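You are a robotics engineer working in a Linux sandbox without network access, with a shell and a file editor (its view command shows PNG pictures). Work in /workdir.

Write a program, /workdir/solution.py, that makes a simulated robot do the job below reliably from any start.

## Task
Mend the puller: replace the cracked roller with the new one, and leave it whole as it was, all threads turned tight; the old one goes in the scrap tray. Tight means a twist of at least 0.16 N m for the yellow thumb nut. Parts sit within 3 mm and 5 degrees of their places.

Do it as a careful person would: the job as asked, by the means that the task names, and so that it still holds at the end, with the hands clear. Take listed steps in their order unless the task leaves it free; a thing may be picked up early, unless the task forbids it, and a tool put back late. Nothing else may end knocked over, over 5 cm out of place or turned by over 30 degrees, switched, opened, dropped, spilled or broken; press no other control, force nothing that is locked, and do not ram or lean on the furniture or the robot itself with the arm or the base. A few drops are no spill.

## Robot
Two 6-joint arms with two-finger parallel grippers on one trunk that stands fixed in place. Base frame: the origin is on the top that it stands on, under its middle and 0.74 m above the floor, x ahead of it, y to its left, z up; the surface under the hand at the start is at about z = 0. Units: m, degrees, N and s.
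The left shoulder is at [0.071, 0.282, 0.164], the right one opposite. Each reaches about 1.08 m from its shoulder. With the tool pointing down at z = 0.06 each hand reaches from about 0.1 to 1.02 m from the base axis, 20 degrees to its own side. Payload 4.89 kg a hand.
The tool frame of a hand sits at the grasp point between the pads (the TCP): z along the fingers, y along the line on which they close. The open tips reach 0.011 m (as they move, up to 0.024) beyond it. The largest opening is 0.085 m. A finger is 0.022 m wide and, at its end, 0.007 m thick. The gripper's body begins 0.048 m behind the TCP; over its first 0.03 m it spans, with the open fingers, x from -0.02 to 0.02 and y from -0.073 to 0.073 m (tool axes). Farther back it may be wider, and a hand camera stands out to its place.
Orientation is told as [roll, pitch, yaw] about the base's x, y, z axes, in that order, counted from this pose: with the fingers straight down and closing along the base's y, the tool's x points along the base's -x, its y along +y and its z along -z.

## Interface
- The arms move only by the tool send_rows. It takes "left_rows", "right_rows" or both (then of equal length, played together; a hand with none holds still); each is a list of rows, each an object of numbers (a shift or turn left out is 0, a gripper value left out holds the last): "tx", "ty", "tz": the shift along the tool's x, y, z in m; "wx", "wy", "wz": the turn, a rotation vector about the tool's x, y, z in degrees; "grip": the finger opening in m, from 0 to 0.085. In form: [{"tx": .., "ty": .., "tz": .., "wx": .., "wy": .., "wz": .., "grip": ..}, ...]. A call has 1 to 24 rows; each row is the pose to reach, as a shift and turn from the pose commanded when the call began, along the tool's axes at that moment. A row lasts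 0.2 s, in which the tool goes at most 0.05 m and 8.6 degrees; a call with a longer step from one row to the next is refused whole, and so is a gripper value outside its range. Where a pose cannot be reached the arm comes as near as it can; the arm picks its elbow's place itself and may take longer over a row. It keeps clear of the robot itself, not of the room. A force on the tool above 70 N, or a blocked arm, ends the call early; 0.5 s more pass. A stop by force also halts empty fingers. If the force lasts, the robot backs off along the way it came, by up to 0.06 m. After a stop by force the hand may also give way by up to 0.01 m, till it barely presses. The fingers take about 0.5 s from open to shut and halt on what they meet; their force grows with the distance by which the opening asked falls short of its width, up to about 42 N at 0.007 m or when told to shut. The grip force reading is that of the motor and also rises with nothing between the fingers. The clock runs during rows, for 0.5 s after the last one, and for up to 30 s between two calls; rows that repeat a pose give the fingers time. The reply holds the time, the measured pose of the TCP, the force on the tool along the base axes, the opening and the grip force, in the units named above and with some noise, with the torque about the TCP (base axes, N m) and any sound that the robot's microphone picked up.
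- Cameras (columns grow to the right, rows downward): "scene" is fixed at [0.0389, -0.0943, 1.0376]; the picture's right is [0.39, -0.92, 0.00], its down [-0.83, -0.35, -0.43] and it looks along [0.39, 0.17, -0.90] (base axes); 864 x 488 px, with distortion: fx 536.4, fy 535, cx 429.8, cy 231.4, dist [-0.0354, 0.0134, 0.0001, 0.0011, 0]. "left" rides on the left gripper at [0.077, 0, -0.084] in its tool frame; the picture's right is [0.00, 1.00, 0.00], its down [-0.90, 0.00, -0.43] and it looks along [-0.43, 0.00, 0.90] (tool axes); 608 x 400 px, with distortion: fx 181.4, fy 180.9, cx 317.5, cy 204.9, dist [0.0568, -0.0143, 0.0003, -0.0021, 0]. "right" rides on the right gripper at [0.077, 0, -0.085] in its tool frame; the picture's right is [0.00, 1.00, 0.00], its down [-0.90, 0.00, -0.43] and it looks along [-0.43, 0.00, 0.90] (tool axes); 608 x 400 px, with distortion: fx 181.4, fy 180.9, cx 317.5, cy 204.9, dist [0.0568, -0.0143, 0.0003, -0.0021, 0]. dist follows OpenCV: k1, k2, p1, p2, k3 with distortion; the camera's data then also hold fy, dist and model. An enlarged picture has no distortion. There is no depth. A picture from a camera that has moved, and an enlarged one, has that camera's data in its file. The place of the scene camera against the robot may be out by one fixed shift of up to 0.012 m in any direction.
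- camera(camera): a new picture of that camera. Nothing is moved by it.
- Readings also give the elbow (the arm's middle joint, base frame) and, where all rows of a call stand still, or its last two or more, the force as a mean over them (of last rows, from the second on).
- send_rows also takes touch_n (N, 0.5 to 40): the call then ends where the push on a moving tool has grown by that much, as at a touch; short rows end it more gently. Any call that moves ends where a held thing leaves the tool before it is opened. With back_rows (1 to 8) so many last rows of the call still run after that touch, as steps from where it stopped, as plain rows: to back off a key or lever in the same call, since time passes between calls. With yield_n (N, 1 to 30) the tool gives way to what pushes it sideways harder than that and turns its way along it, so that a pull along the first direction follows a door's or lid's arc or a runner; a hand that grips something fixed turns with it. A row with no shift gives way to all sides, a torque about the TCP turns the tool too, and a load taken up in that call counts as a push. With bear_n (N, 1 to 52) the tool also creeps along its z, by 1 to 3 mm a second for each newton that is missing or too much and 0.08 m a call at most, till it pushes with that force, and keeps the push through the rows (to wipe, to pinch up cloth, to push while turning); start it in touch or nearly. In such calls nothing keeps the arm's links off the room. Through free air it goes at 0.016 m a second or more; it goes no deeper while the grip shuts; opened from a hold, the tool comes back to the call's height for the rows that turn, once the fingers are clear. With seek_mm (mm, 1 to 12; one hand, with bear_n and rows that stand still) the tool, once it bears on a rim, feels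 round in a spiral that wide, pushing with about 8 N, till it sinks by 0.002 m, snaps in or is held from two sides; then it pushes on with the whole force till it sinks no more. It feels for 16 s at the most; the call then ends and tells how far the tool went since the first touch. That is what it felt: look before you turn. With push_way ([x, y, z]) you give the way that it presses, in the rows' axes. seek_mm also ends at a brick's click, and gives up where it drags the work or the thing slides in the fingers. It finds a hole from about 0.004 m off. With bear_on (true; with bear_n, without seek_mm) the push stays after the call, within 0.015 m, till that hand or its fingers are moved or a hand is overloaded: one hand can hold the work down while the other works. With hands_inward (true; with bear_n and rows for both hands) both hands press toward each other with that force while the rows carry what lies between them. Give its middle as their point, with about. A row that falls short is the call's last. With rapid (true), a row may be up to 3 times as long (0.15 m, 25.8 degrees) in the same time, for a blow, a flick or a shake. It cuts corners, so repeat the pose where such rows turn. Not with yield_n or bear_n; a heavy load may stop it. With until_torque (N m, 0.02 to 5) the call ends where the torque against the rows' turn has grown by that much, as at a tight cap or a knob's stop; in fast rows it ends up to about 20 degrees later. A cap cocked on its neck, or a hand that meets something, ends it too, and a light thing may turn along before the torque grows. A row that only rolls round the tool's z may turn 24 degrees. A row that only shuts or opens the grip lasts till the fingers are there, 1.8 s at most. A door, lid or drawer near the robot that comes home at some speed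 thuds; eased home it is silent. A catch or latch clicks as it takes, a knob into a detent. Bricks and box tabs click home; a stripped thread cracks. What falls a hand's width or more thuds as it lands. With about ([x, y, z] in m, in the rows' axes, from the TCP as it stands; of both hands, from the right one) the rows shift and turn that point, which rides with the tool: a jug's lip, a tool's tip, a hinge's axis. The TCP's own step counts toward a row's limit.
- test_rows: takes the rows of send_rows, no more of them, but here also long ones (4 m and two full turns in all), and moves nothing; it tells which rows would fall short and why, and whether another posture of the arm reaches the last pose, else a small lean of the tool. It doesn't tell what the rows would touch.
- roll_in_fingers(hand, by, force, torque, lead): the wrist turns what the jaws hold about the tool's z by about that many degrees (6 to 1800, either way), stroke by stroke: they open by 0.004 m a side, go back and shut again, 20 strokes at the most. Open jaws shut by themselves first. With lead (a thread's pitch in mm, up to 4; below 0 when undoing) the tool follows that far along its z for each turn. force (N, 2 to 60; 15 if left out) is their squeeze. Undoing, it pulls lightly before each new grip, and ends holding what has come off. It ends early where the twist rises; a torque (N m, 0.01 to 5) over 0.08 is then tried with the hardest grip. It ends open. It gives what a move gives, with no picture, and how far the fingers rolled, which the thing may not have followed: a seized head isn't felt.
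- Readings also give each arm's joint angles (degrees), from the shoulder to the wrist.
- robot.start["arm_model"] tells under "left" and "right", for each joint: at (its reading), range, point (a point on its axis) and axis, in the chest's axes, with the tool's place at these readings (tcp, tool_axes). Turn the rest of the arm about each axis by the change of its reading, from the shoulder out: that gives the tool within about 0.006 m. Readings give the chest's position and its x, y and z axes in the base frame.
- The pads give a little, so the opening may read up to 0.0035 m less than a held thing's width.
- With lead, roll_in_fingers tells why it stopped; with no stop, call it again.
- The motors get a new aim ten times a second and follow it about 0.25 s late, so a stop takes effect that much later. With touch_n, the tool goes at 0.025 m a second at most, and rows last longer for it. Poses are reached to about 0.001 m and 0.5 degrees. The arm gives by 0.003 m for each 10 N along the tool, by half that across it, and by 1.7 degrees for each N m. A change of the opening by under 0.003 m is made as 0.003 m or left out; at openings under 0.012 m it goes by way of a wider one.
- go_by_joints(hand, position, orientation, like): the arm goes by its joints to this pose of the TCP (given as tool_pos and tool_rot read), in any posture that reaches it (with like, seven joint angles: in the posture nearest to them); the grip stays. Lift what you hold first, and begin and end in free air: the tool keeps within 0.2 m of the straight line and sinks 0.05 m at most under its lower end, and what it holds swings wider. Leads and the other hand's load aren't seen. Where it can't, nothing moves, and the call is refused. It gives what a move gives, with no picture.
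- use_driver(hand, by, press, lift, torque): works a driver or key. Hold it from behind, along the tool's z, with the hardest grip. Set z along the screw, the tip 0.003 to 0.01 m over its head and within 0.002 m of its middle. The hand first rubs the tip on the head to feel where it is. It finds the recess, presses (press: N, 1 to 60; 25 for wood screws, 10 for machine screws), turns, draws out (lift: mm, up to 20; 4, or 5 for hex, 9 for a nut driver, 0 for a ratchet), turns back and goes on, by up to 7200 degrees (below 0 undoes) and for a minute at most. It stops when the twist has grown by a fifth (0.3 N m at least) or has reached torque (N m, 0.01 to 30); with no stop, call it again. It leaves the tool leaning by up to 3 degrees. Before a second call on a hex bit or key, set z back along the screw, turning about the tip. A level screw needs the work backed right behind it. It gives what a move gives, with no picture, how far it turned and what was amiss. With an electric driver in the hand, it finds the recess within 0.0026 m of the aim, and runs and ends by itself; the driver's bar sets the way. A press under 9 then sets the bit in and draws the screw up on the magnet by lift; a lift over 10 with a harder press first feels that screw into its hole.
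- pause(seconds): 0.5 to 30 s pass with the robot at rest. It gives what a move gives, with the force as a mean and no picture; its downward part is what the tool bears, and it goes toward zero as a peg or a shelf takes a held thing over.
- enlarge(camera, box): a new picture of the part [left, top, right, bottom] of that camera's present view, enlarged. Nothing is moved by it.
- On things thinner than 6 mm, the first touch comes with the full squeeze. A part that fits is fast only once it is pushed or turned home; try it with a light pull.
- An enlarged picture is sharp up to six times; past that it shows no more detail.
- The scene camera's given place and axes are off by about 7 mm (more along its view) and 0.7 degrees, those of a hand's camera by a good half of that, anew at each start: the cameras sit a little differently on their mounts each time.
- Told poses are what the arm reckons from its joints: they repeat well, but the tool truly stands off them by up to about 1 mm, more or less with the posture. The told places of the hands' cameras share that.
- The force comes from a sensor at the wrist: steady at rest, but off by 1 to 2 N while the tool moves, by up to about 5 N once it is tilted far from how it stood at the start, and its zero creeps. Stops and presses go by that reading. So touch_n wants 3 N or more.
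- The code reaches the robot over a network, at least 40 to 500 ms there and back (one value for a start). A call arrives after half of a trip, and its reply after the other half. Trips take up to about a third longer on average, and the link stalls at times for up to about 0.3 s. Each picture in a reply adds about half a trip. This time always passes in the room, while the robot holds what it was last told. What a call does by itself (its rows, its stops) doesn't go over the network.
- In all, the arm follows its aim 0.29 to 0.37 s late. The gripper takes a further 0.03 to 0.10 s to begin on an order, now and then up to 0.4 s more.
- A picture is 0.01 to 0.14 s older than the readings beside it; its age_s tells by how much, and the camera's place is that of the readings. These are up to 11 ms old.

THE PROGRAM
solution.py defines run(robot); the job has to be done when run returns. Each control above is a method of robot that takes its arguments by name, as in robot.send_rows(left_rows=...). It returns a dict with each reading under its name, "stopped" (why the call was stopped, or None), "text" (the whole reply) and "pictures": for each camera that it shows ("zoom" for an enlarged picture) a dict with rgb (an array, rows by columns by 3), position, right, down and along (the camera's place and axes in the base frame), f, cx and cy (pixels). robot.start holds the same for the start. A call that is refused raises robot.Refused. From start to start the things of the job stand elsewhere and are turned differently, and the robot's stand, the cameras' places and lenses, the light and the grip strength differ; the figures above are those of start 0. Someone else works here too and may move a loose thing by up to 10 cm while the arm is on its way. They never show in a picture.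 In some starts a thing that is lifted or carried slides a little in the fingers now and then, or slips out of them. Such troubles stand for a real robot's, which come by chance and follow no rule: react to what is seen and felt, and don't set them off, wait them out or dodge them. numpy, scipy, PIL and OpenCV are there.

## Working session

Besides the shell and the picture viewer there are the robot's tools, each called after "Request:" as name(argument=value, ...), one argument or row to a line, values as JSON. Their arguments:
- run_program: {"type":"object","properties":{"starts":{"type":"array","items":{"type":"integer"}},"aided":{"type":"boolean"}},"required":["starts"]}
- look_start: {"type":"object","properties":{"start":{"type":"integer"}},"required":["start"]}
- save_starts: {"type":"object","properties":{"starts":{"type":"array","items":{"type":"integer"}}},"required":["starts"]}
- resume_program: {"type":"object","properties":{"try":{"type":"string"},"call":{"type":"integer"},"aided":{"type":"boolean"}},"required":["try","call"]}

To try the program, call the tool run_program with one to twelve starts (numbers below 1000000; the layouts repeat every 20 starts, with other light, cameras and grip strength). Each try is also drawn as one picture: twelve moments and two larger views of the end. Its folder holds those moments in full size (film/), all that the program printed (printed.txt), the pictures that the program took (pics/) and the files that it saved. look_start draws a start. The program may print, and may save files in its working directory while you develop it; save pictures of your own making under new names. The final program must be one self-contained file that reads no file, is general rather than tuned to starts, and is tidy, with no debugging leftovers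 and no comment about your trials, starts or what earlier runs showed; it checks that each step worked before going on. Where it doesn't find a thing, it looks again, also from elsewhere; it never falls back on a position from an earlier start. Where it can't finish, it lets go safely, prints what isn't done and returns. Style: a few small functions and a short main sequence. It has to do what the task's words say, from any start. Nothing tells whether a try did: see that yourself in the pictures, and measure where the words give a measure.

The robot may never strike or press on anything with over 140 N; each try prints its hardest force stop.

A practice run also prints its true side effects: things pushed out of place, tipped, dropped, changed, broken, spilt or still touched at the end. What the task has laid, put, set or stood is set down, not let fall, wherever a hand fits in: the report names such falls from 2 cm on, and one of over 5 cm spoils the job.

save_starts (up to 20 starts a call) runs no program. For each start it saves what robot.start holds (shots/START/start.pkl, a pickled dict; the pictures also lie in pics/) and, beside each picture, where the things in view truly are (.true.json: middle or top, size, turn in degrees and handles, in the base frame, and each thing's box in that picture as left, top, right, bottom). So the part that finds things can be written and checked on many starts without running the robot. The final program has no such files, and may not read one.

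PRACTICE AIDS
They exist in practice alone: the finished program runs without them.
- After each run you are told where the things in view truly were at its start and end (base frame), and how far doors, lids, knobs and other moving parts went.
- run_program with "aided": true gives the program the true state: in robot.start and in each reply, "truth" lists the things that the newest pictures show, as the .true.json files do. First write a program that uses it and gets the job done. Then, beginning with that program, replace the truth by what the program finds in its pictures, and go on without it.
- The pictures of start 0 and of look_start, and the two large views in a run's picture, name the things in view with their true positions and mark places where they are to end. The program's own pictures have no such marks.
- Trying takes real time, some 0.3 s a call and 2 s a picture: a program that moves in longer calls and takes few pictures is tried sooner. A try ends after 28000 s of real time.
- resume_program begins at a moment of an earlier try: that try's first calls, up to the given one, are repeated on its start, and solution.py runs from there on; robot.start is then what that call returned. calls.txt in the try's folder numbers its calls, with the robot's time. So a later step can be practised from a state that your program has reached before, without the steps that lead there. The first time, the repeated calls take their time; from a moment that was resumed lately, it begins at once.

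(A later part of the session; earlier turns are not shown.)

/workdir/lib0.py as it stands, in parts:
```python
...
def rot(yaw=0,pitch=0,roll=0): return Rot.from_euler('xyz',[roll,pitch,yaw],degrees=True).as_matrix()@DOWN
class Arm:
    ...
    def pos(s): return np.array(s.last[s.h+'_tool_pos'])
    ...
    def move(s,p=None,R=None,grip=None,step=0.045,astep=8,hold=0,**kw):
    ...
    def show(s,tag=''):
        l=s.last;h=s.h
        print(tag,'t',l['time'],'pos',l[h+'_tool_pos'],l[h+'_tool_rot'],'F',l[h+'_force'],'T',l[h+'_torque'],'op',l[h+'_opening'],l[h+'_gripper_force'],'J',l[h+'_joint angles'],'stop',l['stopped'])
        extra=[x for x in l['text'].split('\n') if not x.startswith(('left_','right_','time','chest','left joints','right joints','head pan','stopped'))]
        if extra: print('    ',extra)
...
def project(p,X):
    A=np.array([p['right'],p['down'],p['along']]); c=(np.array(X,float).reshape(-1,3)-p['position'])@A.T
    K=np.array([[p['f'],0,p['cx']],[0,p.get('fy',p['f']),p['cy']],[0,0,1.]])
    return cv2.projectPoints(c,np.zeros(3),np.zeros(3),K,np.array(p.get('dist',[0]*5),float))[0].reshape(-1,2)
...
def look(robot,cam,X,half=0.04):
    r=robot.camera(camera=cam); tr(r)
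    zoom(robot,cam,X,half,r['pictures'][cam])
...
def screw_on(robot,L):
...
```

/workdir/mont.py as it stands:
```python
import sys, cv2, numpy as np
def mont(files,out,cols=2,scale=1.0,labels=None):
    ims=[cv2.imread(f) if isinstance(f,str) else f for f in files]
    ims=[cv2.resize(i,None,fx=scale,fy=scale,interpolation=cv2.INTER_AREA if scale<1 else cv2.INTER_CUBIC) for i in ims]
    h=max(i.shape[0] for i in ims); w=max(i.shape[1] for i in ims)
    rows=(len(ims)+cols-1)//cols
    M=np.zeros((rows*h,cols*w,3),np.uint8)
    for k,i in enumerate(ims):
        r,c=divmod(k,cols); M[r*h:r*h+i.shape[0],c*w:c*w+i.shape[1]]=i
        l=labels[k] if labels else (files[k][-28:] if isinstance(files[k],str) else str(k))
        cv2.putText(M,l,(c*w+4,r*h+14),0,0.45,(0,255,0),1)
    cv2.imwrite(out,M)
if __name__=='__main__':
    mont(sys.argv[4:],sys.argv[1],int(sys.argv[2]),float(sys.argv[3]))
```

View /workdir/v/a.png

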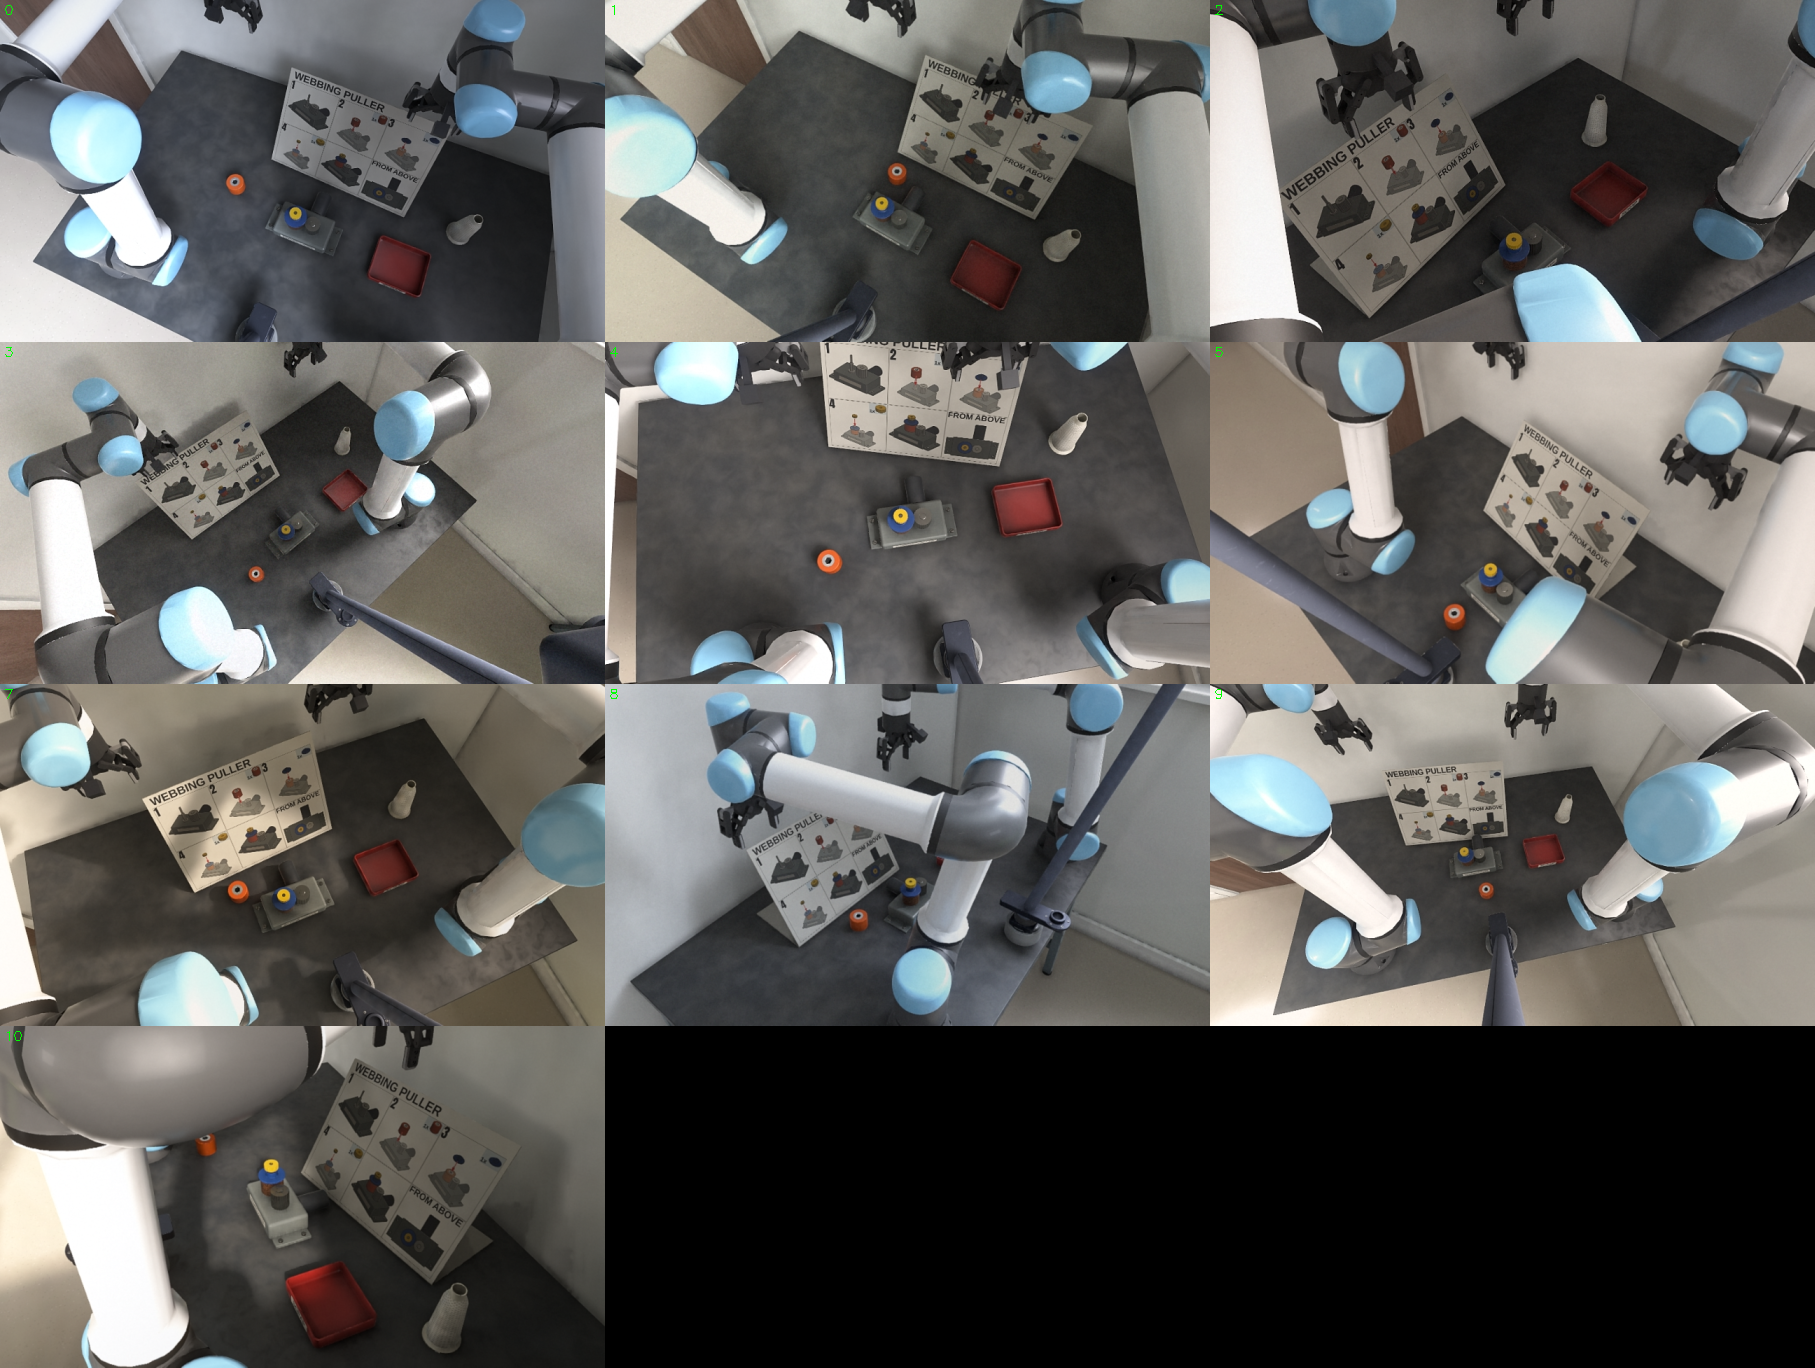

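View /workdir/v/b.png

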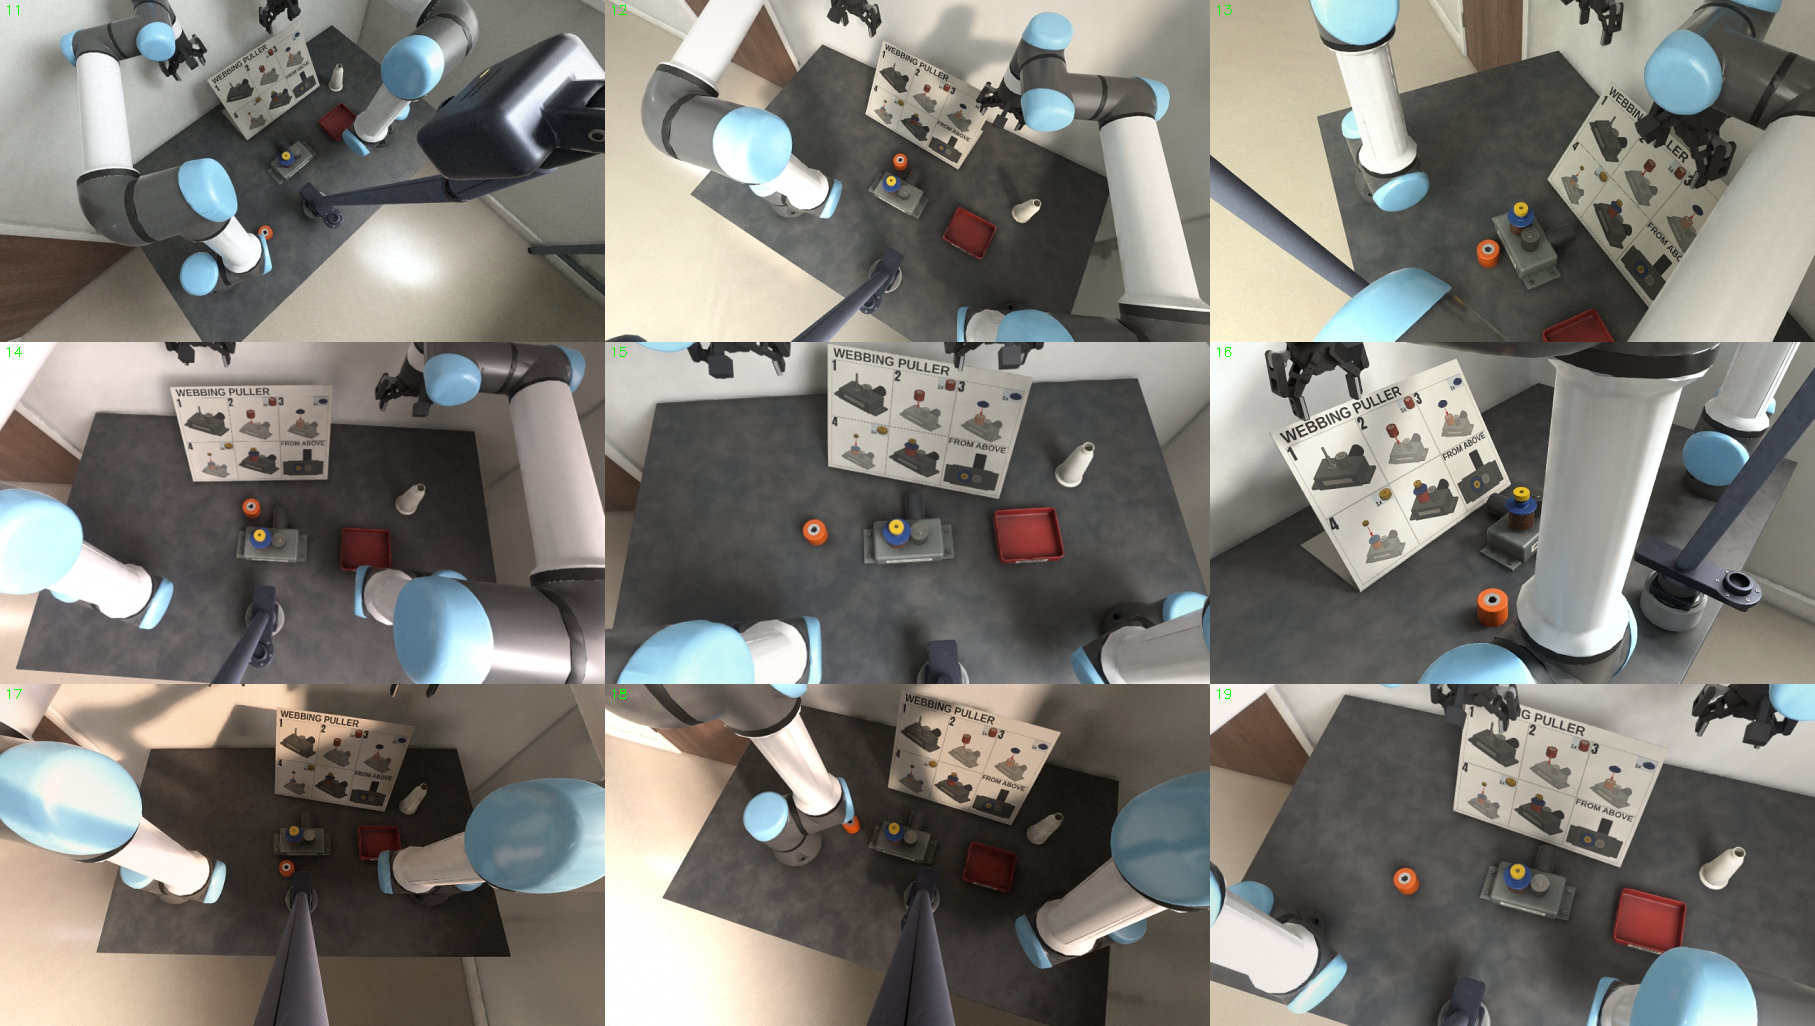

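```bash
cd /workdir; cat > body.py <<'E'
S=np.array([0.3,0.024])
def at(xy,z): return [xy[0],xy[1],z]
def pick(L,xy,z,yaw,op,up=0.18):
    L.move(at(L.p,max(up,L.p[2])),grip=op); L.move(at(xy,up),rot(yaw)); L.move(at(xy,z),hold=1); L.move(grip=0); L.show('grip'); L.move(at(xy,up),step=0.02)
def place(L,xy,z,yaw,op,up=0.18,t=4):
    L.move(at(xy,up),rot(yaw)); L.move(at(xy,z+0.008)); L.move(at(xy,z-0.005),step=0.004,touch_n=t); L.show('placed'); L.move(grip=op); L.move(at(xy,up))
def run(robot):
    L=Arm(robot,'left')
    L.move(at(L.p,0.18))
    N=[0.19,0.03]; F=[0.21,0.13]
    place(L,N,0.025,-90,0.05)
    pick(L,S,0.1195,-90,0.045); look(robot,'left',L.p)
    place(L,F,0.0295,-90,0.045)
    pick(L,S,0.088,-90,0.07)
    place(L,[0.38,0.13],0.038,-90,0.07)
    pick(L,[0.343,0.23],0.038,-79,0.07); look(robot,'left',L.p)
    L.move(at(S,0.18),rot(-90)); look(robot,'left',L.p)
    L.move(at(S,0.13)); L.move(at(S,0.08),step=0.005,touch_n=15); L.show('roller'); L.move(grip=0.07); look(robot,'left',L.p)
    pick(L,F,0.0295,-90,0.045)
    L.move(at(S,0.18)); look(robot,'left',L.p)
    L.move(at(S,0.153)); L.move(at(S,0.11),step=0.004,touch_n=15); L.show('flange'); L.move(grip=0.045); look(robot,'left',L.p)
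    pick(L,N,0.025,-90,0.05)
    L.move(at(S,0.18)); look(robot,'left',L.p); L.move(at(S,0.152))
    screw_on(robot,L)
E
cat lib0.py body.py > solution.py
```

```text
(no output)
```

Request:
resume_program(
  try="runs/005_start0",
  call=33,
  aided=true,
)

```text
start 0: the program crashed; ended at 220 s after 2 calls; force stops 0; side effects: wp nut is still touched; picture: runs/017_start0/film.png
truly, at the start (base frame, m): new roller middle [0.343, 0.23, 0.02], turned 41.0 degrees; guide flange middle [0.3, 0.024, 0.098], turned -90.0 degrees; yellow thumb nut middle [0.3, 0.024, 0.114], turned -90.0 degrees; cracked roller middle [0.3, 0.024, 0.07], turned -90.0 degrees; scrap tray top [0.3, -0.27, 0.004], turned 90.0 degrees; leaflet middle [0.546, -0.043, 0.133], turned -93.0 degrees; thread cone middle [0.453, -0.4, 0.068], turned 3.0 degrees; scrap tray middle [0.3, -0.27, 0.015], turned -90.0 degrees
truly, at the end (base frame, m): new roller middle [0.343, 0.23, 0.02], turned 41.0 degrees; guide flange middle [0.3, 0.024, 0.098], turned -90.0 degrees; yellow thumb nut middle [0.285, 0.026, 0.162], turned -48.0 degrees; cracked roller middle [0.3, 0.024, 0.07], turned -90.0 degrees; scrap tray top [0.3, -0.27, 0.004], turned 90.0 degrees; leaflet middle [0.546, -0.043, 0.133], turned -93.0 degrees; thread cone middle [0.453, -0.4, 0.068], turned 3.0 degrees; scrap tray middle [0.3, -0.27, 0.015], turned -90.0 degrees
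SHORT t 220.3 pos [0.2853, 0.026, 0.1789] [0.1, -0.2, 132.3] F [0.2, -0.1, 0.1] T [-0.01, 0.02, -0.01] op 0.0299 42.2 J [43.0, -2.8, 0.0, 118.0, 115.0, 89.9, 175.3] stop None
     ['left hand out of reach, approached as far as the arm can: row 4 (row 4: joint 6 at its end (1 is at the shoulder); short by 0.006 m and 8.0 degrees)']
Traceback (most recent call last):
  File "solution.py", line 89, in run
    place(L,N,0.025,-90,0.05)
    ~~~~~^^^^^^^^^^^^^^^^^^^^
  File "solution.py", line 84, in place
    L.move(at(xy,up),rot(yaw)); L.move(at(xy,z+0.008)); L.move(at(xy,z-0.005),step=0.004,touch_n=t); L.show('placed'); L.move(grip=op); L.move(at(xy,up))
    ~~~~~~^^^^^^^^^^^^^^^^^^^^
  File "solution.py", line 32, in move
    s.show('SHORT'); raise RuntimeError('short')
                     ^^^^^^^^^^^^^^^^^^^^^^^^^^^
RuntimeError: short
```

```bash
cd /workdir; sed -i 's/    L.move(at(L.p,0.18))/    L.move(at(L.p,0.18),rot(0))/' body.py; cat lib0.py body.py > solution.py
```

```text
(no output)
```

Request:
resume_program(
  try="runs/005_start0",
  call=33,
  aided=true,
)

```text
start 0: the program ran to its end; ended at 503 s after 125 calls; force stops 0; side effects: wp nut is still touched; picture: runs/018_start0/film.png
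truly, at the start (base frame, m): new roller middle [0.343, 0.23, 0.02], turned 41.0 degrees; guide flange middle [0.3, 0.024, 0.098], turned -90.0 degrees; yellow thumb nut middle [0.3, 0.024, 0.114], turned -90.0 degrees; cracked roller middle [0.3, 0.024, 0.07], turned -90.0 degrees; scrap tray top [0.3, -0.27, 0.004], turned 90.0 degrees; leaflet middle [0.546, -0.043, 0.133], turned -93.0 degrees; thread cone middle [0.453, -0.4, 0.068], turned 3.0 degrees; scrap tray middle [0.3, -0.27, 0.015], turned -90.0 degrees
truly, at the end (base frame, m): new roller middle [0.3, 0.024, 0.07], turned 31.0 degrees; guide flange middle [0.212, 0.129, 0.008], turned -90.0 degrees; yellow thumb nut middle [0.3, 0.024, 0.114], turned -11.0 degrees; cracked roller middle [0.38, 0.13, 0.02], turned -90.0 degrees; scrap tray top [0.3, -0.27, 0.004], turned 90.0 degrees; leaflet middle [0.546, -0.043, 0.133], turned -93.0 degrees; thread cone middle [0.453, -0.4, 0.068], turned 3.0 degrees; scrap tray middle [0.3, -0.27, 0.015], turned -90.0 degrees
 [  0.    0.  -90.5] -0.01 0.7 [(0.008, -90.0), (0.129, 90.0)]
roll t 365.1 pos [0.3003, 0.0242, 0.1419] [0.2, -0.9, 169.2] F [-0.4, 0.0, -0.2] T [-0.02, -0.09, 0.0] op 0.0447 0.0 J [41.6, 1.4, 0.0, 119.9, 120.7, 89.3, -149.2] stop None
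     ['fingers rolled: 1000.0', 'strokes: 7']
rolled [0.3003 0.0242 0.142 ] [  0.2  -0.9 169.2] 0.0 -0.7 [(0.008, -90.0), (0.119, 169.0)]
roll t 429.4 pos [0.3002, 0.024, 0.1383] [-0.1, -0.7, 169.6] F [-0.3, 0.1, -0.5] T [-0.04, -0.05, -0.01] op 0.0447 0.1 J [41.8, 1.8, 0.0, 120.2, 121.3, 89.8, -148.5] stop None
     ['fingers rolled: 900.0', 'strokes: 6']
rolled [0.3002 0.024  0.1383] [ -0.1  -0.7 169.6] -0.02 -0.7 [(0.008, -90.0), (0.116, -11.0)]
roll t 467.1 pos [0.3006, 0.0241, 0.1366] [-0.7, 0.1, -127.7] F [0.1, 0.0, 0.3] T [0.0, -0.01, -0.01] op 0.0447 0.0 J [41.9, 2.0, 0.0, 120.2, 121.5, 90.1, -85.8] stop the twist at the wrist rose to the torque asked for
     ['fingers rolled: 307.0', 'strokes: 4']
rolled [0.3006 0.0241 0.1366] [  -0.7    0.1 -127.7] -0.01 0.2 [(0.008, -90.0), (0.114, -8.0)]
shut [0.3006 0.0241 0.1367] [  -0.7    0.1 -127.7] -0.02 0.2 [(0.008, -90.0), (0.114, -8.0)]
1 [0.3006 0.0241 0.1368] [  -0.7   -0.1 -127.1] -0.25 0.5 [(0.008, -90.0), (0.114, -8.0)]
2 [0.3006 0.0242 0.1367] [  -0.7   -0.2 -125.9] -0.24 0.2 [(0.008, -90.0), (0.114, -7.0)]
3 [0.3005 0.0242 0.1367] [  -0.5   -0.1 -125.2] -0.21 0.2 [(0.008, -90.0), (0.114, -7.0)]
4 [0.3004 0.0241 0.1366] [  -0.4    0.1 -123.8] -0.22 0.4 [(0.008, -90.0), (0.114, -6.0)]
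6 [0.3005 0.0242 0.1367] [  -0.5   -0.2 -122.1] -0.18 -0.2 [(0.008, -90.0), (0.114, -5.0)]
10 [0.3005 0.0241 0.1366] [  -0.4   -0.1 -117.9] -0.25 -0.3 [(0.008, -90.0), (0.114, -1.0)]
20 [0.3004 0.0241 0.1366] [  -0.3    0.  -107.9] -0.12 -0.5 [(0.008, -90.0), (0.114, 9.0)]
30 [0.3004 0.0241 0.1367] [ -0.3   0.1 -97.6] -0.03 -0.1 [(0.008, -90.0), (0.114, 19.0)]
20 [0.3004 0.0241 0.1366] [  -0.3    0.  -107.3] 0.08 -0.1 [(0.008, -90.0), (0.114, 10.0)]
10 [0.3004 0.024  0.1366] [  -0.4    0.1 -117.2] 0.12 0.6 [(0.008, -90.0), (0.114, 0.0)]
5 [0.3005 0.0241 0.1366] [  -0.5   -0.1 -122.1] 0.24 -0.2 [(0.008, -90.0), (0.114, -5.0)]
0 [0.3005 0.0241 0.1365] [  -0.5   -0.1 -127.4] 0.2 0.8 [(0.008, -90.0), (0.114, -10.0)]
-3 [0.3005 0.0242 0.1365] [  -0.3    0.1 -129.7] 0.45 -0.4 [(0.008, -90.0), (0.114, -11.0)]
-6 [0.3006 0.0244 0.1364] [  -0.2   -0.2 -132.9] 0.34 -0.1 [(0.008, -90.0), (0.114, -11.0)]
-9 [0.3008 0.0243 0.1364] [  -0.5   -0.1 -136.2] 0.27 -0.1 [(0.008, -90.0), (0.114, -11.0)]
```

```bash
cd /workdir; cut -c1-260 runs/018_start0/printed.txt | head -50
```

```text
placed t 227.5 pos [0.1896, 0.0295, 0.0251] [0.1, -0.1, -89.9] F [0.6, 0.0, 0.7] T [-0.03, 0.06, 0.0] op 0.0299 41.9 J [52.6, 8.0, 0.0, 136.2, 144.4, 90.0, -37.3] stop stopped in row 4 (left hand): the force on the tool changed by as much as was asked; the com
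grip t 234.9 pos [0.3002, 0.0241, 0.1196] [0.0, -0.1, -89.9] F [0.0, 0.2, 0.6] T [-0.07, 0.01, -0.03] op 0.0247 42.0 J [41.9, 3.1, 0.0, 122.2, 125.4, 90.0, -48.0] stop None
     new roller [0.343, 0.23, 0.02] 41.0 0
     guide flange [0.3, 0.024, 0.158] -90.0 0
     yellow thumb nut [0.19, 0.03, 0.008] 90.0 0
     cracked roller [0.3, 0.024, 0.07] -90.0 0
placed t 241.1 pos [0.2107, 0.1301, 0.0296] [0.1, 0.0, -89.9] F [0.0, 0.3, 0.4] T [-0.07, -0.02, -0.02] op 0.0247 41.5 J [38.3, -4.6, 0.0, 148.4, 143.8, 90.0, -51.7] stop stopped in row 4 (left hand): the force on the tool changed by as much as was asked; the 
grip t 249.9 pos [0.3001, 0.0238, 0.0876] [-0.1, 0.0, -89.9] F [0.1, 0.0, 0.1] T [0.01, 0.02, 0.0] op 0.0499 42.1 J [42.0, 6.4, 0.0, 124.5, 130.8, 90.0, -48.0] stop None
placed t 255.6 pos [0.3801, 0.1298, 0.0374] [-0.1, 0.1, -89.9] F [-0.3, 0.2, 0.8] T [-0.05, -0.02, -0.03] op 0.0499 41.3 J [24.1, 8.7, 0.0, 132.3, 140.8, 90.0, -65.8] stop stopped in row 4 (left hand): the force on the tool changed by as much as was asked; the
grip t 263.6 pos [0.3426, 0.2299, 0.0384] [-0.2, 0.0, -79.3] F [-0.7, -0.1, 0.4] T [0.01, -0.13, -0.02] op 0.0499 41.4 J [10.7, -4.0, 0.0, 145.6, 141.4, 90.0, -68.6] stop None
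     new roller [0.343, 0.23, 0.162] 41.0 0
     guide flange [0.211, 0.13, 0.008] -90.0 0
     yellow thumb nut [0.19, 0.03, 0.008] 90.0 0
     cracked roller [0.38, 0.13, 0.02] -90.0 0
     new roller [0.3, 0.024, 0.162] 30.0 0
     guide flange [0.211, 0.13, 0.008] -90.0 0
     yellow thumb nut [0.19, 0.03, 0.008] 90.0 0
     cracked roller [0.38, 0.13, 0.02] -90.0 0
roller t 272.1 pos [0.3, 0.0242, 0.0882] [-0.2, 0.0, -89.9] F [-0.2, 0.3, 1.1] T [0.02, 0.02, -0.01] op 0.0499 41.3 J [41.9, 6.3, 0.0, 124.5, 130.6, 89.9, -48.0] stop stopped in row 10 (left hand): the force on the tool changed by as much as was asked; the com
     new roller [0.3, 0.024, 0.07] 30.0 0
     guide flange [0.211, 0.13, 0.008] -90.0 0
     yellow thumb nut [0.19, 0.03, 0.008] 90.0 0
     cracked roller [0.38, 0.13, 0.02] -90.0 0
grip t 279.3 pos [0.2113, 0.1293, 0.0372] [0.1, -0.3, -90.5] F [0.4, 2.5, 24.8] T [0.06, 0.28, -0.05] op 0.0499 40.9 J [38.2, -6.1, 0.0, 147.8, 142.0, 89.8, -52.3] stop None
     new roller [0.3, 0.024, 0.178] 30.0 0
     guide flange [0.212, 0.129, 0.008] -90.0 0
     yellow thumb nut [0.19, 0.03, 0.008] 90.0 0
     cracked roller [0.38, 0.13, 0.02] -90.0 0
flange t 287.0 pos [0.2998, 0.0243, 0.1101] [0.0, -0.3, -90.5] F [0.5, -0.1, -0.8] T [0.01, 0.07, -0.01] op 0.0499 40.2 J [41.9, 3.9, 0.0, 123.2, 127.3, 89.8, -48.6] stop None
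     new roller [0.3, 0.024, 0.109] 30.0 0
     guide flange [0.212, 0.129, 0.008] -90.0 0
     yellow thumb nut [0.19, 0.03, 0.008] 90.0 0
     cracked roller [0.38, 0.13, 0.02] -90.0 0
grip t 294.3 pos [0.1892, 0.0307, 0.0244] [0.0, 0.0, -90.5] F [0.0, -0.1, 0.4] T [-0.01, -0.03, 0.0] op 0.0299 41.6 J [52.5, 8.0, 0.0, 136.3, 144.3, 90.0, -37.9] stop None
     new roller [0.3, 0.024, 0.07] 31.0 0
     guide flange [0.212, 0.129, 0.008] -90.0 0
     yellow thumb nut [0.299, 0.023, 0.163] 90.0 0
     cracked roller [0.38, 0.13, 0.02] -90.0 0
nut on t 300.5 pos [0.299, 0.0241, 0.1454] [0.0, 0.0, -90.5] F [-0.5, -0.3, 1.3] T [0.04, -0.05, -0.01] op 0.0299 41.5 J [42.0, 0.8, 0.0, 120.1, 120.9, 90.0, -48.4] stop stopped in row 4 (left hand): the force on the tool changed by as much as was asked; the c
on [0.299  0.0241 0.1454] [  0.    0.  -90.5] -0.01 0.7 [(0.008, -90.0), (0.129, 90.0)]
roll t 365.1 pos [0.3003, 0.0242, 0.1419] [0.2, -0.9, 169.2] F [-0.4, 0.0, -0.2] T [-0.02, -0.09, 0.0] op 0.0447 0.0 J [41.6, 1.4, 0.0, 119.9, 120.7, 89.3, -149.2] stop None
     ['fingers rolled: 1000.0', 'strokes: 7']
rolled [0.3003 0.0242 0.142 ] [  0.2  -0.9 169.2] 0.0 -0.7 [(0.008, -90.0), (0.119, 169.0)]
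roll t 429.4 pos [0.3002, 0.024, 0.1383] [-0.1, -0.7, 169.6] F [-0.3, 0.1, -0.5] T [-0.04, -0.05, -0.01] op 0.0447 0.1 J [41.8, 1.8, 0.0, 120.2, 121.3, 89.8, -148.5] stop None
     ['fingers rolled: 900.0', 'strokes: 6']
rolled [0.3002 0.024  0.1383] [ -0.1  -0.7 169.6] -0.02 -0.7 [(0.008, -90.0), (0.116, -11.0)]
roll t 467.1 pos [0.3006, 0.0241, 0.1366] [-0.7, 0.1, -127.7] F [0.1, 0.0, 0.3] T [0.0, -0.01, -0.01] op 0.0447 0.0 J [41.9, 2.0, 0.0, 120.2, 121.5, 90.1, -85.8] stop the twist at the wrist rose to the torque asked for
     ['fingers rolled: 307.0', 'strokes: 4']
rolled [0.3006 0.0241 0.1366] [  -0.7    0.1 -127.7] -0.01 0.2 [(0.008, -90.0), (0.114, -8.0)]
shut [0.3006 0.0241 0.1367] [  -0.7    0.1 -127.7] -0.02 0.2 [(0.008, -90.0), (0.114, -8.0)]
```

View /workdir/runs/018_start0/film.png

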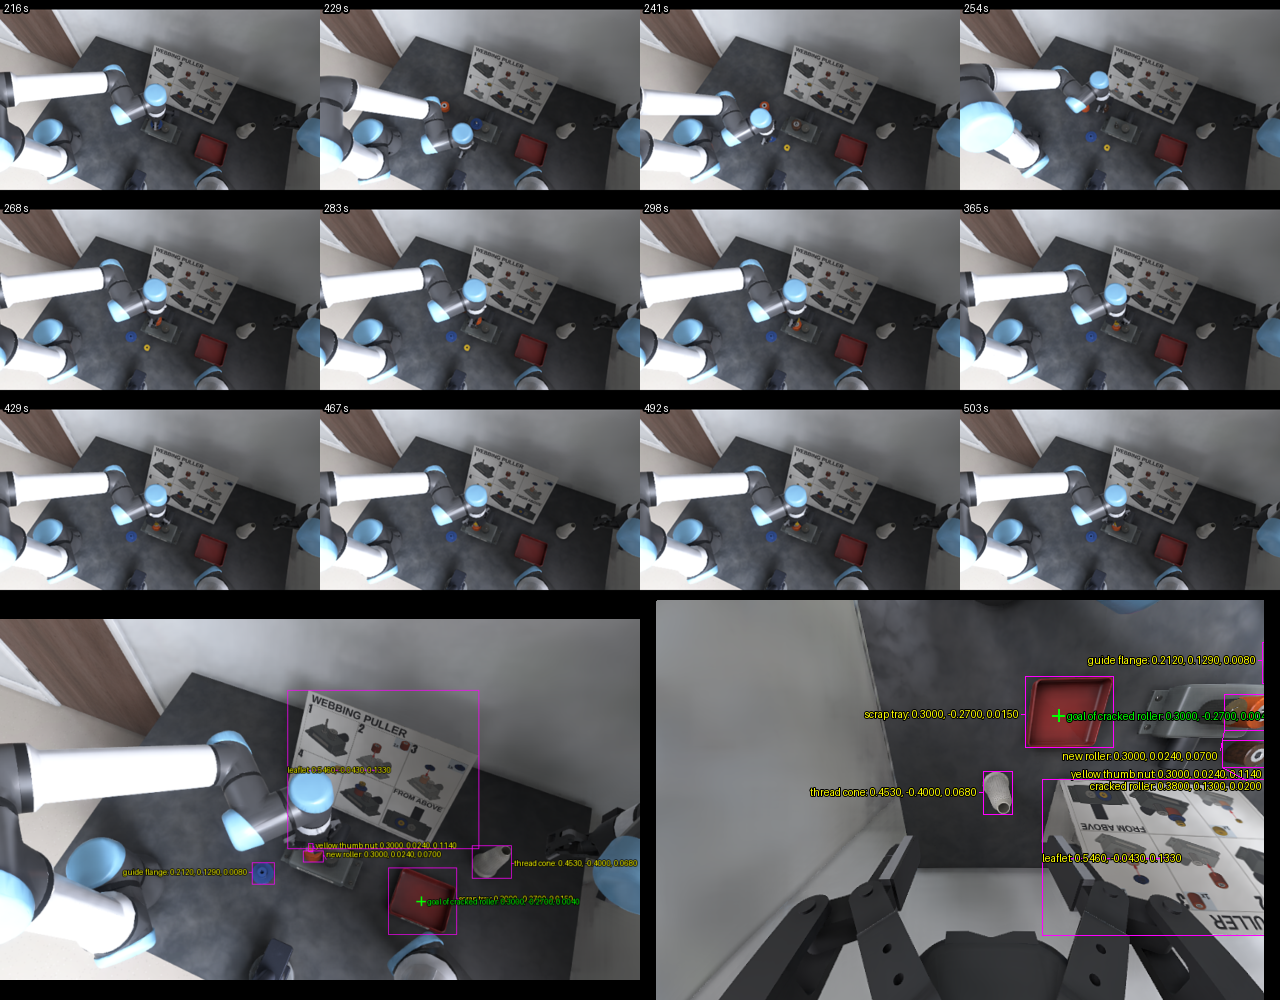

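```bash
cd /workdir; awk '$2>268 && $2<277' runs/018_start0/calls.txt; python3 - <<'E'
s=open('body.py').read()
i=s.index("    L.move(at(L.p,0.18),rot(0))"); j=s.index("    pick(L,F,0.0295")
s=s[:i]+"    N=[0.1896,0.0295]; F=[0.2107,0.1301]\n    L.move(at(S,0.18))\n"+s[j:]
open('body.py','w').write(s)
E
cat lib0.py body.py > solution.py; cat body.py
```

```text
71 268.1 s enlarge
72 269.2 s send_rows
73 272.1 s send_rows
74 273.2 s send_rows
75 273.2 s camera
76 273.4 s enlarge
77 274.7 s send_rows
78 276.1 s send_rows
S=np.array([0.3,0.024])
def at(xy,z): return [xy[0],xy[1],z]
def pick(L,xy,z,yaw,op,up=0.18):
    L.move(at(L.p,max(up,L.p[2])),grip=op); L.move(at(xy,up),rot(yaw)); L.move(at(xy,z),hold=1); L.move(grip=0); L.show('grip'); L.move(at(xy,up),step=0.02)
def place(L,xy,z,yaw,op,up=0.18,t=4):
    L.move(at(xy,up),rot(yaw)); L.move(at(xy,z+0.008)); L.move(at(xy,z-0.005),step=0.004,touch_n=t); L.show('placed'); L.move(grip=op); L.move(at(xy,up))
def run(robot):
    L=Arm(robot,'left')
    N=[0.1896,0.0295]; F=[0.2107,0.1301]
    L.move(at(S,0.18))
    pick(L,F,0.0295,-90,0.045)
    L.move(at(S,0.18)); look(robot,'left',L.p)
    L.move(at(S,0.153)); L.move(at(S,0.11),step=0.004,touch_n=15); L.show('flange'); L.move(grip=0.045); look(robot,'left',L.p)
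    pick(L,N,0.025,-90,0.05)
    L.move(at(S,0.18)); look(robot,'left',L.p); L.move(at(S,0.152))
    screw_on(robot,L)
```

Request:
resume_program(
  try="runs/018_start0",
  call=74,
  aided=true,
)

```text
start 0: the program ran to its end; ended at 501 s after 83 calls; force stops 0; side effects: wp nut is still touched; picture: runs/019_start0/film.png
truly, at the start (base frame, m): new roller middle [0.343, 0.23, 0.02], turned 41.0 degrees; guide flange middle [0.3, 0.024, 0.098], turned -90.0 degrees; yellow thumb nut middle [0.3, 0.024, 0.114], turned -90.0 degrees; cracked roller middle [0.3, 0.024, 0.07], turned -90.0 degrees; scrap tray top [0.3, -0.27, 0.004], turned 90.0 degrees; leaflet middle [0.546, -0.043, 0.133], turned -93.0 degrees; thread cone middle [0.453, -0.4, 0.068], turned 3.0 degrees; scrap tray middle [0.3, -0.27, 0.015], turned -90.0 degrees
truly, at the end (base frame, m): new roller middle [0.3, 0.024, 0.07], turned 30.0 degrees; guide flange middle [0.299, 0.023, 0.098], turned -90.0 degrees; yellow thumb nut middle [0.3, 0.024, 0.114], turned 79.0 degrees; cracked roller middle [0.38, 0.13, 0.02], turned -90.0 degrees; scrap tray top [0.3, -0.27, 0.004], turned 90.0 degrees; leaflet middle [0.546, -0.043, 0.133], turned -93.0 degrees; thread cone middle [0.453, -0.4, 0.068], turned 3.0 degrees; scrap tray middle [0.3, -0.27, 0.015], turned -90.0 degrees
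along as the tool got
on [0.3001 0.0241 0.1395] [  0.    0.1 -89.9] -0.03 0.7 [(0.098, -90.0), (0.122, 90.0)]
roll t 364.3 pos [0.2999, 0.024, 0.1356] [-0.4, 0.3, 170.1] F [0.0, 0.2, -0.3] T [-0.03, -0.01, 0.01] op 0.0445 0.1 J [42.2, 1.8, 0.0, 120.8, 122.7, 90.5, -147.7] stop None
     ['fingers rolled: 1000.0', 'strokes: 7']
rolled [0.2999 0.024  0.1356] [ -0.4   0.3 170.1] 0.02 -0.4 [(0.098, -90.0), (0.118, 170.0)]
roll t 428.9 pos [0.2999, 0.0243, 0.1323] [-0.1, 0.0, 170.3] F [-0.6, 0.0, -0.7] T [0.0, -0.11, -0.02] op 0.0445 0.0 J [42.0, 2.0, 0.0, 121.1, 123.1, 90.1, -147.7] stop None
     ['fingers rolled: 900.0', 'strokes: 6']
rolled [0.2999 0.0243 0.1323] [ -0.1   0.  170.3] -0.02 -0.6 [(0.098, -90.0), (0.115, -9.0)]
roll t 465.5 pos [0.3001, 0.0242, 0.1308] [0.0, -0.5, -59.1] F [-0.3, 0.0, -0.6] T [-0.01, -0.04, -0.02] op 0.0439 0.0 J [41.9, 1.9, 0.0, 121.7, 124.0, 89.9, -17.3] stop the twist at the wrist rose to the torque asked for
     ['fingers rolled: 261.0', 'strokes: 4']
rolled [0.3001 0.0242 0.1308] [  0.   -0.5 -59.1] -0.02 -0.5 [(0.098, -90.0), (0.114, 82.0)]
shut [0.3001 0.0242 0.1309] [  0.   -0.5 -59.1] -0.02 -0.3 [(0.098, -90.0), (0.114, 82.0)]
1 [0.3001 0.0241 0.1309] [  0.   -0.2 -58.1] 0.0 -0.2 [(0.098, -90.0), (0.114, 82.0)]
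2 [0.3002 0.0241 0.131 ] [ -0.1  -0.2 -57.1] 0.0 -0.8 [(0.098, -90.0), (0.114, 83.0)]
3 [0.3002 0.0241 0.131 ] [ -0.1  -0.2 -56.1] -0.05 -0.2 [(0.098, -90.0), (0.114, 84.0)]
4 [0.3002 0.0241 0.131 ] [ -0.1  -0.2 -55.2] -0.04 -0.3 [(0.098, -90.0), (0.114, 85.0)]
6 [0.3002 0.0241 0.131 ] [ -0.1  -0.2 -52.9] -0.04 -0.3 [(0.098, -90.0), (0.114, 88.0)]
10 [0.3001 0.0241 0.131 ] [ -0.1  -0.2 -49.1] -0.03 0.1 [(0.098, -90.0), (0.114, 91.0)]
20 [0.3001 0.0241 0.131 ] [ -0.1  -0.2 -39.1] -0.01 0.1 [(0.098, -90.0), (0.114, 101.0)]
30 [0.3001 0.024  0.1311] [ -0.1  -0.2 -28.9] 0.01 0.1 [(0.098, -90.0), (0.114, 112.0)]
20 [0.3001 0.0241 0.131 ] [ -0.1  -0.2 -39.1] -0.01 -0.1 [(0.098, -90.0), (0.114, 101.0)]
10 [0.3001 0.0241 0.131 ] [ -0.1  -0.2 -49. ] -0.01 0.6 [(0.098, -90.0), (0.114, 91.0)]
5 [0.3002 0.0241 0.131 ] [ -0.1  -0.2 -53.9] -0.01 0.1 [(0.098, -90.0), (0.114, 86.0)]
0 [0.3002 0.0241 0.1309] [ -0.1  -0.2 -59.2] 0.0 -0.2 [(0.098, -90.0), (0.114, 81.0)]
-3 [0.3002 0.0241 0.1309] [ -0.1  -0.2 -61. ] 0.43 0.0 [(0.098, -90.0), (0.114, 79.0)]
-6 [0.3002 0.0241 0.1309] [  0.   -0.2 -64.2] 0.57 -0.2 [(0.098, -90.0), (0.114, 79.0)]
-9 [0.3002 0.0241 0.1309] [ -0.1  -0.2 -67.2] 0.53 -0.2 [(0.098, -90.0), (0.114, 79.0)]
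```

```bash
cd /workdir; cat > body.py <<'E'
S=np.array([0.3,0.024])
def at(xy,z): return [xy[0],xy[1],z]
def run(robot):
    L=Arm(robot,'left')
    L.move(grip=0.07)
    L.move(at(S,0.16),rot(-30))
    L.move(at(S,0.16),rot(0))
    L.move([0.3-0.01,0.024,0.11],rot(0,25),hold=2)
    p=robot.camera(camera='left')['pictures']['left']
    u,v=project(p,[0.3,0.024,0.107])[0]
    u,v=318,round(v/2)*2
    print(u,v,L.pos())
    robot.enlarge(camera='left',box=[u-60,v-40,u+60,v+40])
E
cat lib0.py body.py > solution.py; tail -n 2 runs/018_start0/calls.txt runs/019_start0/calls.txt runs/016_start0/calls.txt
```

```text
==> runs/018_start0/calls.txt <==
157 502.4 s pause
158 502.5 s camera

==> runs/019_start0/calls.txt <==
156 500.6 s pause
157 500.7 s camera

==> runs/016_start0/calls.txt <==
93 415.7 s pause
94 415.7 s camera
```

Request:
resume_program(
  try="runs/004_start0",
  call=16,
  aided=true,
)

```text
start 0: the program ran to its end; ended at 27 s after 6 calls; force stops 0; side effects: none; picture: runs/020_start0/film.png
truly, at the start (base frame, m): new roller middle [0.343, 0.23, 0.02], turned 41.0 degrees; guide flange middle [0.3, 0.024, 0.098], turned -90.0 degrees; yellow thumb nut middle [0.3, 0.024, 0.114], turned -90.0 degrees; cracked roller middle [0.3, 0.024, 0.07], turned -90.0 degrees; scrap tray top [0.3, -0.27, 0.004], turned 90.0 degrees; leaflet middle [0.546, -0.043, 0.133], turned -93.0 degrees; thread cone middle [0.453, -0.4, 0.068], turned 3.0 degrees; scrap tray middle [0.3, -0.27, 0.015], turned -90.0 degrees
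truly, at the end (base frame, m): new roller middle [0.343, 0.23, 0.02], turned 41.0 degrees; guide flange middle [0.3, 0.024, 0.098], turned -90.0 degrees; yellow thumb nut middle [0.3, 0.024, 0.114], turned -90.0 degrees; cracked roller middle [0.3, 0.024, 0.07], turned -90.0 degrees; scrap tray top [0.3, -0.27, 0.004], turned 90.0 degrees; leaflet middle [0.546, -0.043, 0.133], turned -93.0 degrees; thread cone middle [0.453, -0.4, 0.068], turned 3.0 degrees; scrap tray middle [0.3, -0.27, 0.015], turned -90.0 degrees
318 274 [0.2901 0.0238 0.1097]
```

Request:
resume_program(
  try="runs/019_start0",
  call=156,
  aided=true,
)

```text
start 0: the program ran to its end; ended at 507 s after 6 calls; force stops 0; side effects: none; picture: runs/021_start0/film.png
truly, at the start (base frame, m): new roller middle [0.343, 0.23, 0.02], turned 41.0 degrees; guide flange middle [0.3, 0.024, 0.098], turned -90.0 degrees; yellow thumb nut middle [0.3, 0.024, 0.114], turned -90.0 degrees; cracked roller middle [0.3, 0.024, 0.07], turned -90.0 degrees; scrap tray top [0.3, -0.27, 0.004], turned 90.0 degrees; leaflet middle [0.546, -0.043, 0.133], turned -93.0 degrees; thread cone middle [0.453, -0.4, 0.068], turned 3.0 degrees; scrap tray middle [0.3, -0.27, 0.015], turned -90.0 degrees
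truly, at the end (base frame, m): new roller middle [0.3, 0.024, 0.07], turned 30.0 degrees; guide flange middle [0.299, 0.023, 0.098], turned -90.0 degrees; yellow thumb nut middle [0.3, 0.024, 0.114], turned 79.0 degrees; cracked roller middle [0.38, 0.13, 0.02], turned -90.0 degrees; scrap tray top [0.3, -0.27, 0.004], turned 90.0 degrees; leaflet middle [0.546, -0.043, 0.133], turned -93.0 degrees; thread cone middle [0.453, -0.4, 0.068], turned 3.0 degrees; scrap tray middle [0.3, -0.27, 0.015], turned -90.0 degrees
318 274 [0.2894 0.0243 0.1102]
```

Request:
resume_program(
  try="runs/018_start0",
  call=157,
  aided=true,
)

```text
start 0: the program ran to its end; ended at 511 s after 6 calls; force stops 0; side effects: none; picture: runs/022_start0/film.png
truly, at the start (base frame, m): new roller middle [0.343, 0.23, 0.02], turned 41.0 degrees; guide flange middle [0.3, 0.024, 0.098], turned -90.0 degrees; yellow thumb nut middle [0.3, 0.024, 0.114], turned -90.0 degrees; cracked roller middle [0.3, 0.024, 0.07], turned -90.0 degrees; scrap tray top [0.3, -0.27, 0.004], turned 90.0 degrees; leaflet middle [0.546, -0.043, 0.133], turned -93.0 degrees; thread cone middle [0.453, -0.4, 0.068], turned 3.0 degrees; scrap tray middle [0.3, -0.27, 0.015], turned -90.0 degrees
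truly, at the end (base frame, m): new roller middle [0.3, 0.024, 0.07], turned 31.0 degrees; guide flange middle [0.212, 0.129, 0.008], turned -90.0 degrees; yellow thumb nut middle [0.3, 0.024, 0.114], turned -11.0 degrees; cracked roller middle [0.38, 0.13, 0.02], turned -90.0 degrees; scrap tray top [0.3, -0.27, 0.004], turned 90.0 degrees; leaflet middle [0.546, -0.043, 0.133], turned -93.0 degrees; thread cone middle [0.453, -0.4, 0.068], turned 3.0 degrees; scrap tray middle [0.3, -0.27, 0.015], turned -90.0 degrees
318 274 [0.29   0.0234 0.1107]
```

```bash
cd /workdir; python3 mont.py v/a.png 3 1.0 runs/020_start0/pics/*zoom.png runs/021_start0/pics/*zoom.png runs/022_start0/pics/*zoom.png; ls runs/02[012]_start0/pics
```

```text
runs/020_start0/pics:
026_left.json
026_left.png
027_zoom.json
027_zoom.png

runs/021_start0/pics:
183_left.json
183_left.png
184_zoom.json
184_zoom.png

runs/022_start0/pics:
184_left.json
184_left.png
185_zoom.json
185_zoom.png
```

View /workdir/v/a.png

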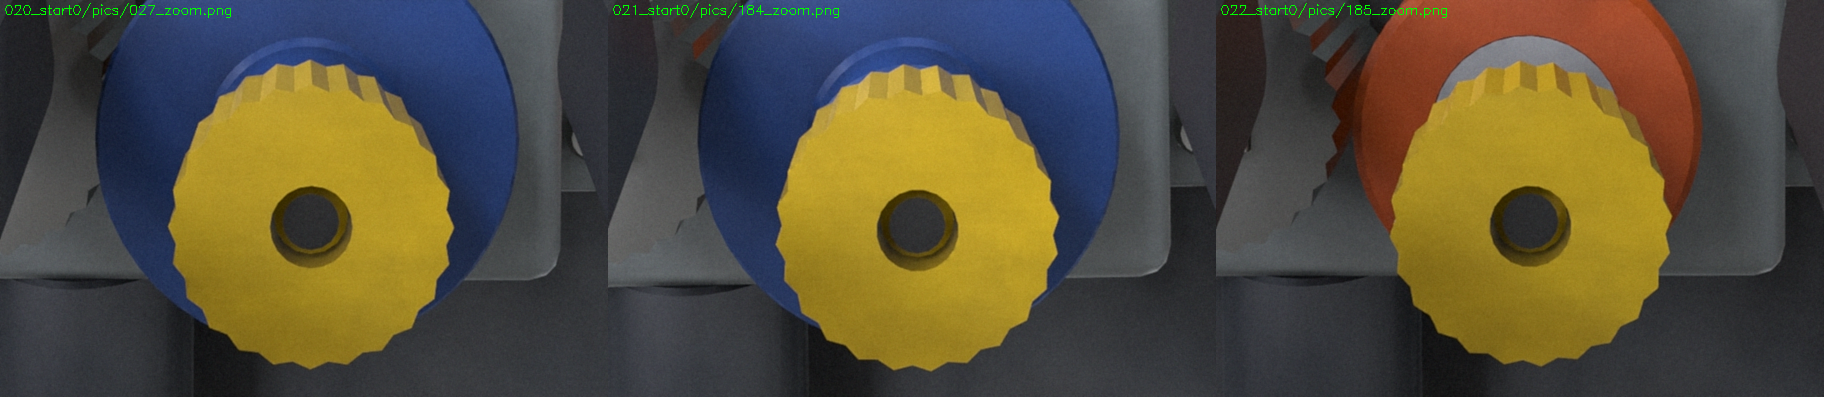

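```bash
cd /workdir; cat > body.py <<'E'
S=np.array([0.3,0.024])
def at(xy,z): return [xy[0],xy[1],z]
def run(robot):
    L=Arm(robot,'left')
    L.move(grip=0.085)
    L.move(at(S,0.17),rot(-30))
    L.move(at(S,0.17),rot(-90))
    L.move([0.3,0.024+0.01,0.17],rot(-90,-42))
    L.move([0.3,0.024+0.01,0.115],rot(-90,-42),hold=2)
    p=robot.camera(camera='left')['pictures']['left']
    u,v=project(p,[0.3,0.024,0.107])[0]
    u,v=318,round(v/2)*2
    print(u,v,L.pos(),p['position'])
    robot.enlarge(camera='left',box=[u-60,v-40,u+60,v+40])
E
cat lib0.py body.py > solution.py
```

```text
(no output)
```

Request:
resume_program(
  try="runs/004_start0",
  call=16,
  aided=true,
)

```text
start 0: the program ran to its end; ended at 29 s after 7 calls; force stops 0; side effects: none; picture: runs/023_start0/film.png
truly, at the start (base frame, m): new roller middle [0.343, 0.23, 0.02], turned 41.0 degrees; guide flange middle [0.3, 0.024, 0.098], turned -90.0 degrees; yellow thumb nut middle [0.3, 0.024, 0.114], turned -90.0 degrees; cracked roller middle [0.3, 0.024, 0.07], turned -90.0 degrees; scrap tray top [0.3, -0.27, 0.004], turned 90.0 degrees; leaflet middle [0.546, -0.043, 0.133], turned -93.0 degrees; thread cone middle [0.453, -0.4, 0.068], turned 3.0 degrees; scrap tray middle [0.3, -0.27, 0.015], turned -90.0 degrees
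truly, at the end (base frame, m): new roller middle [0.343, 0.23, 0.02], turned 41.0 degrees; guide flange middle [0.3, 0.024, 0.098], turned -90.0 degrees; yellow thumb nut middle [0.3, 0.024, 0.114], turned -90.0 degrees; cracked roller middle [0.3, 0.024, 0.07], turned -90.0 degrees; scrap tray top [0.3, -0.27, 0.004], turned 90.0 degrees; leaflet middle [0.546, -0.043, 0.133], turned -93.0 degrees; thread cone middle [0.453, -0.4, 0.068], turned 3.0 degrees; scrap tray middle [0.3, -0.27, 0.015], turned -90.0 degrees
318 248 [0.3    0.034  0.1149] [0.3004 0.1482 0.1274]
```

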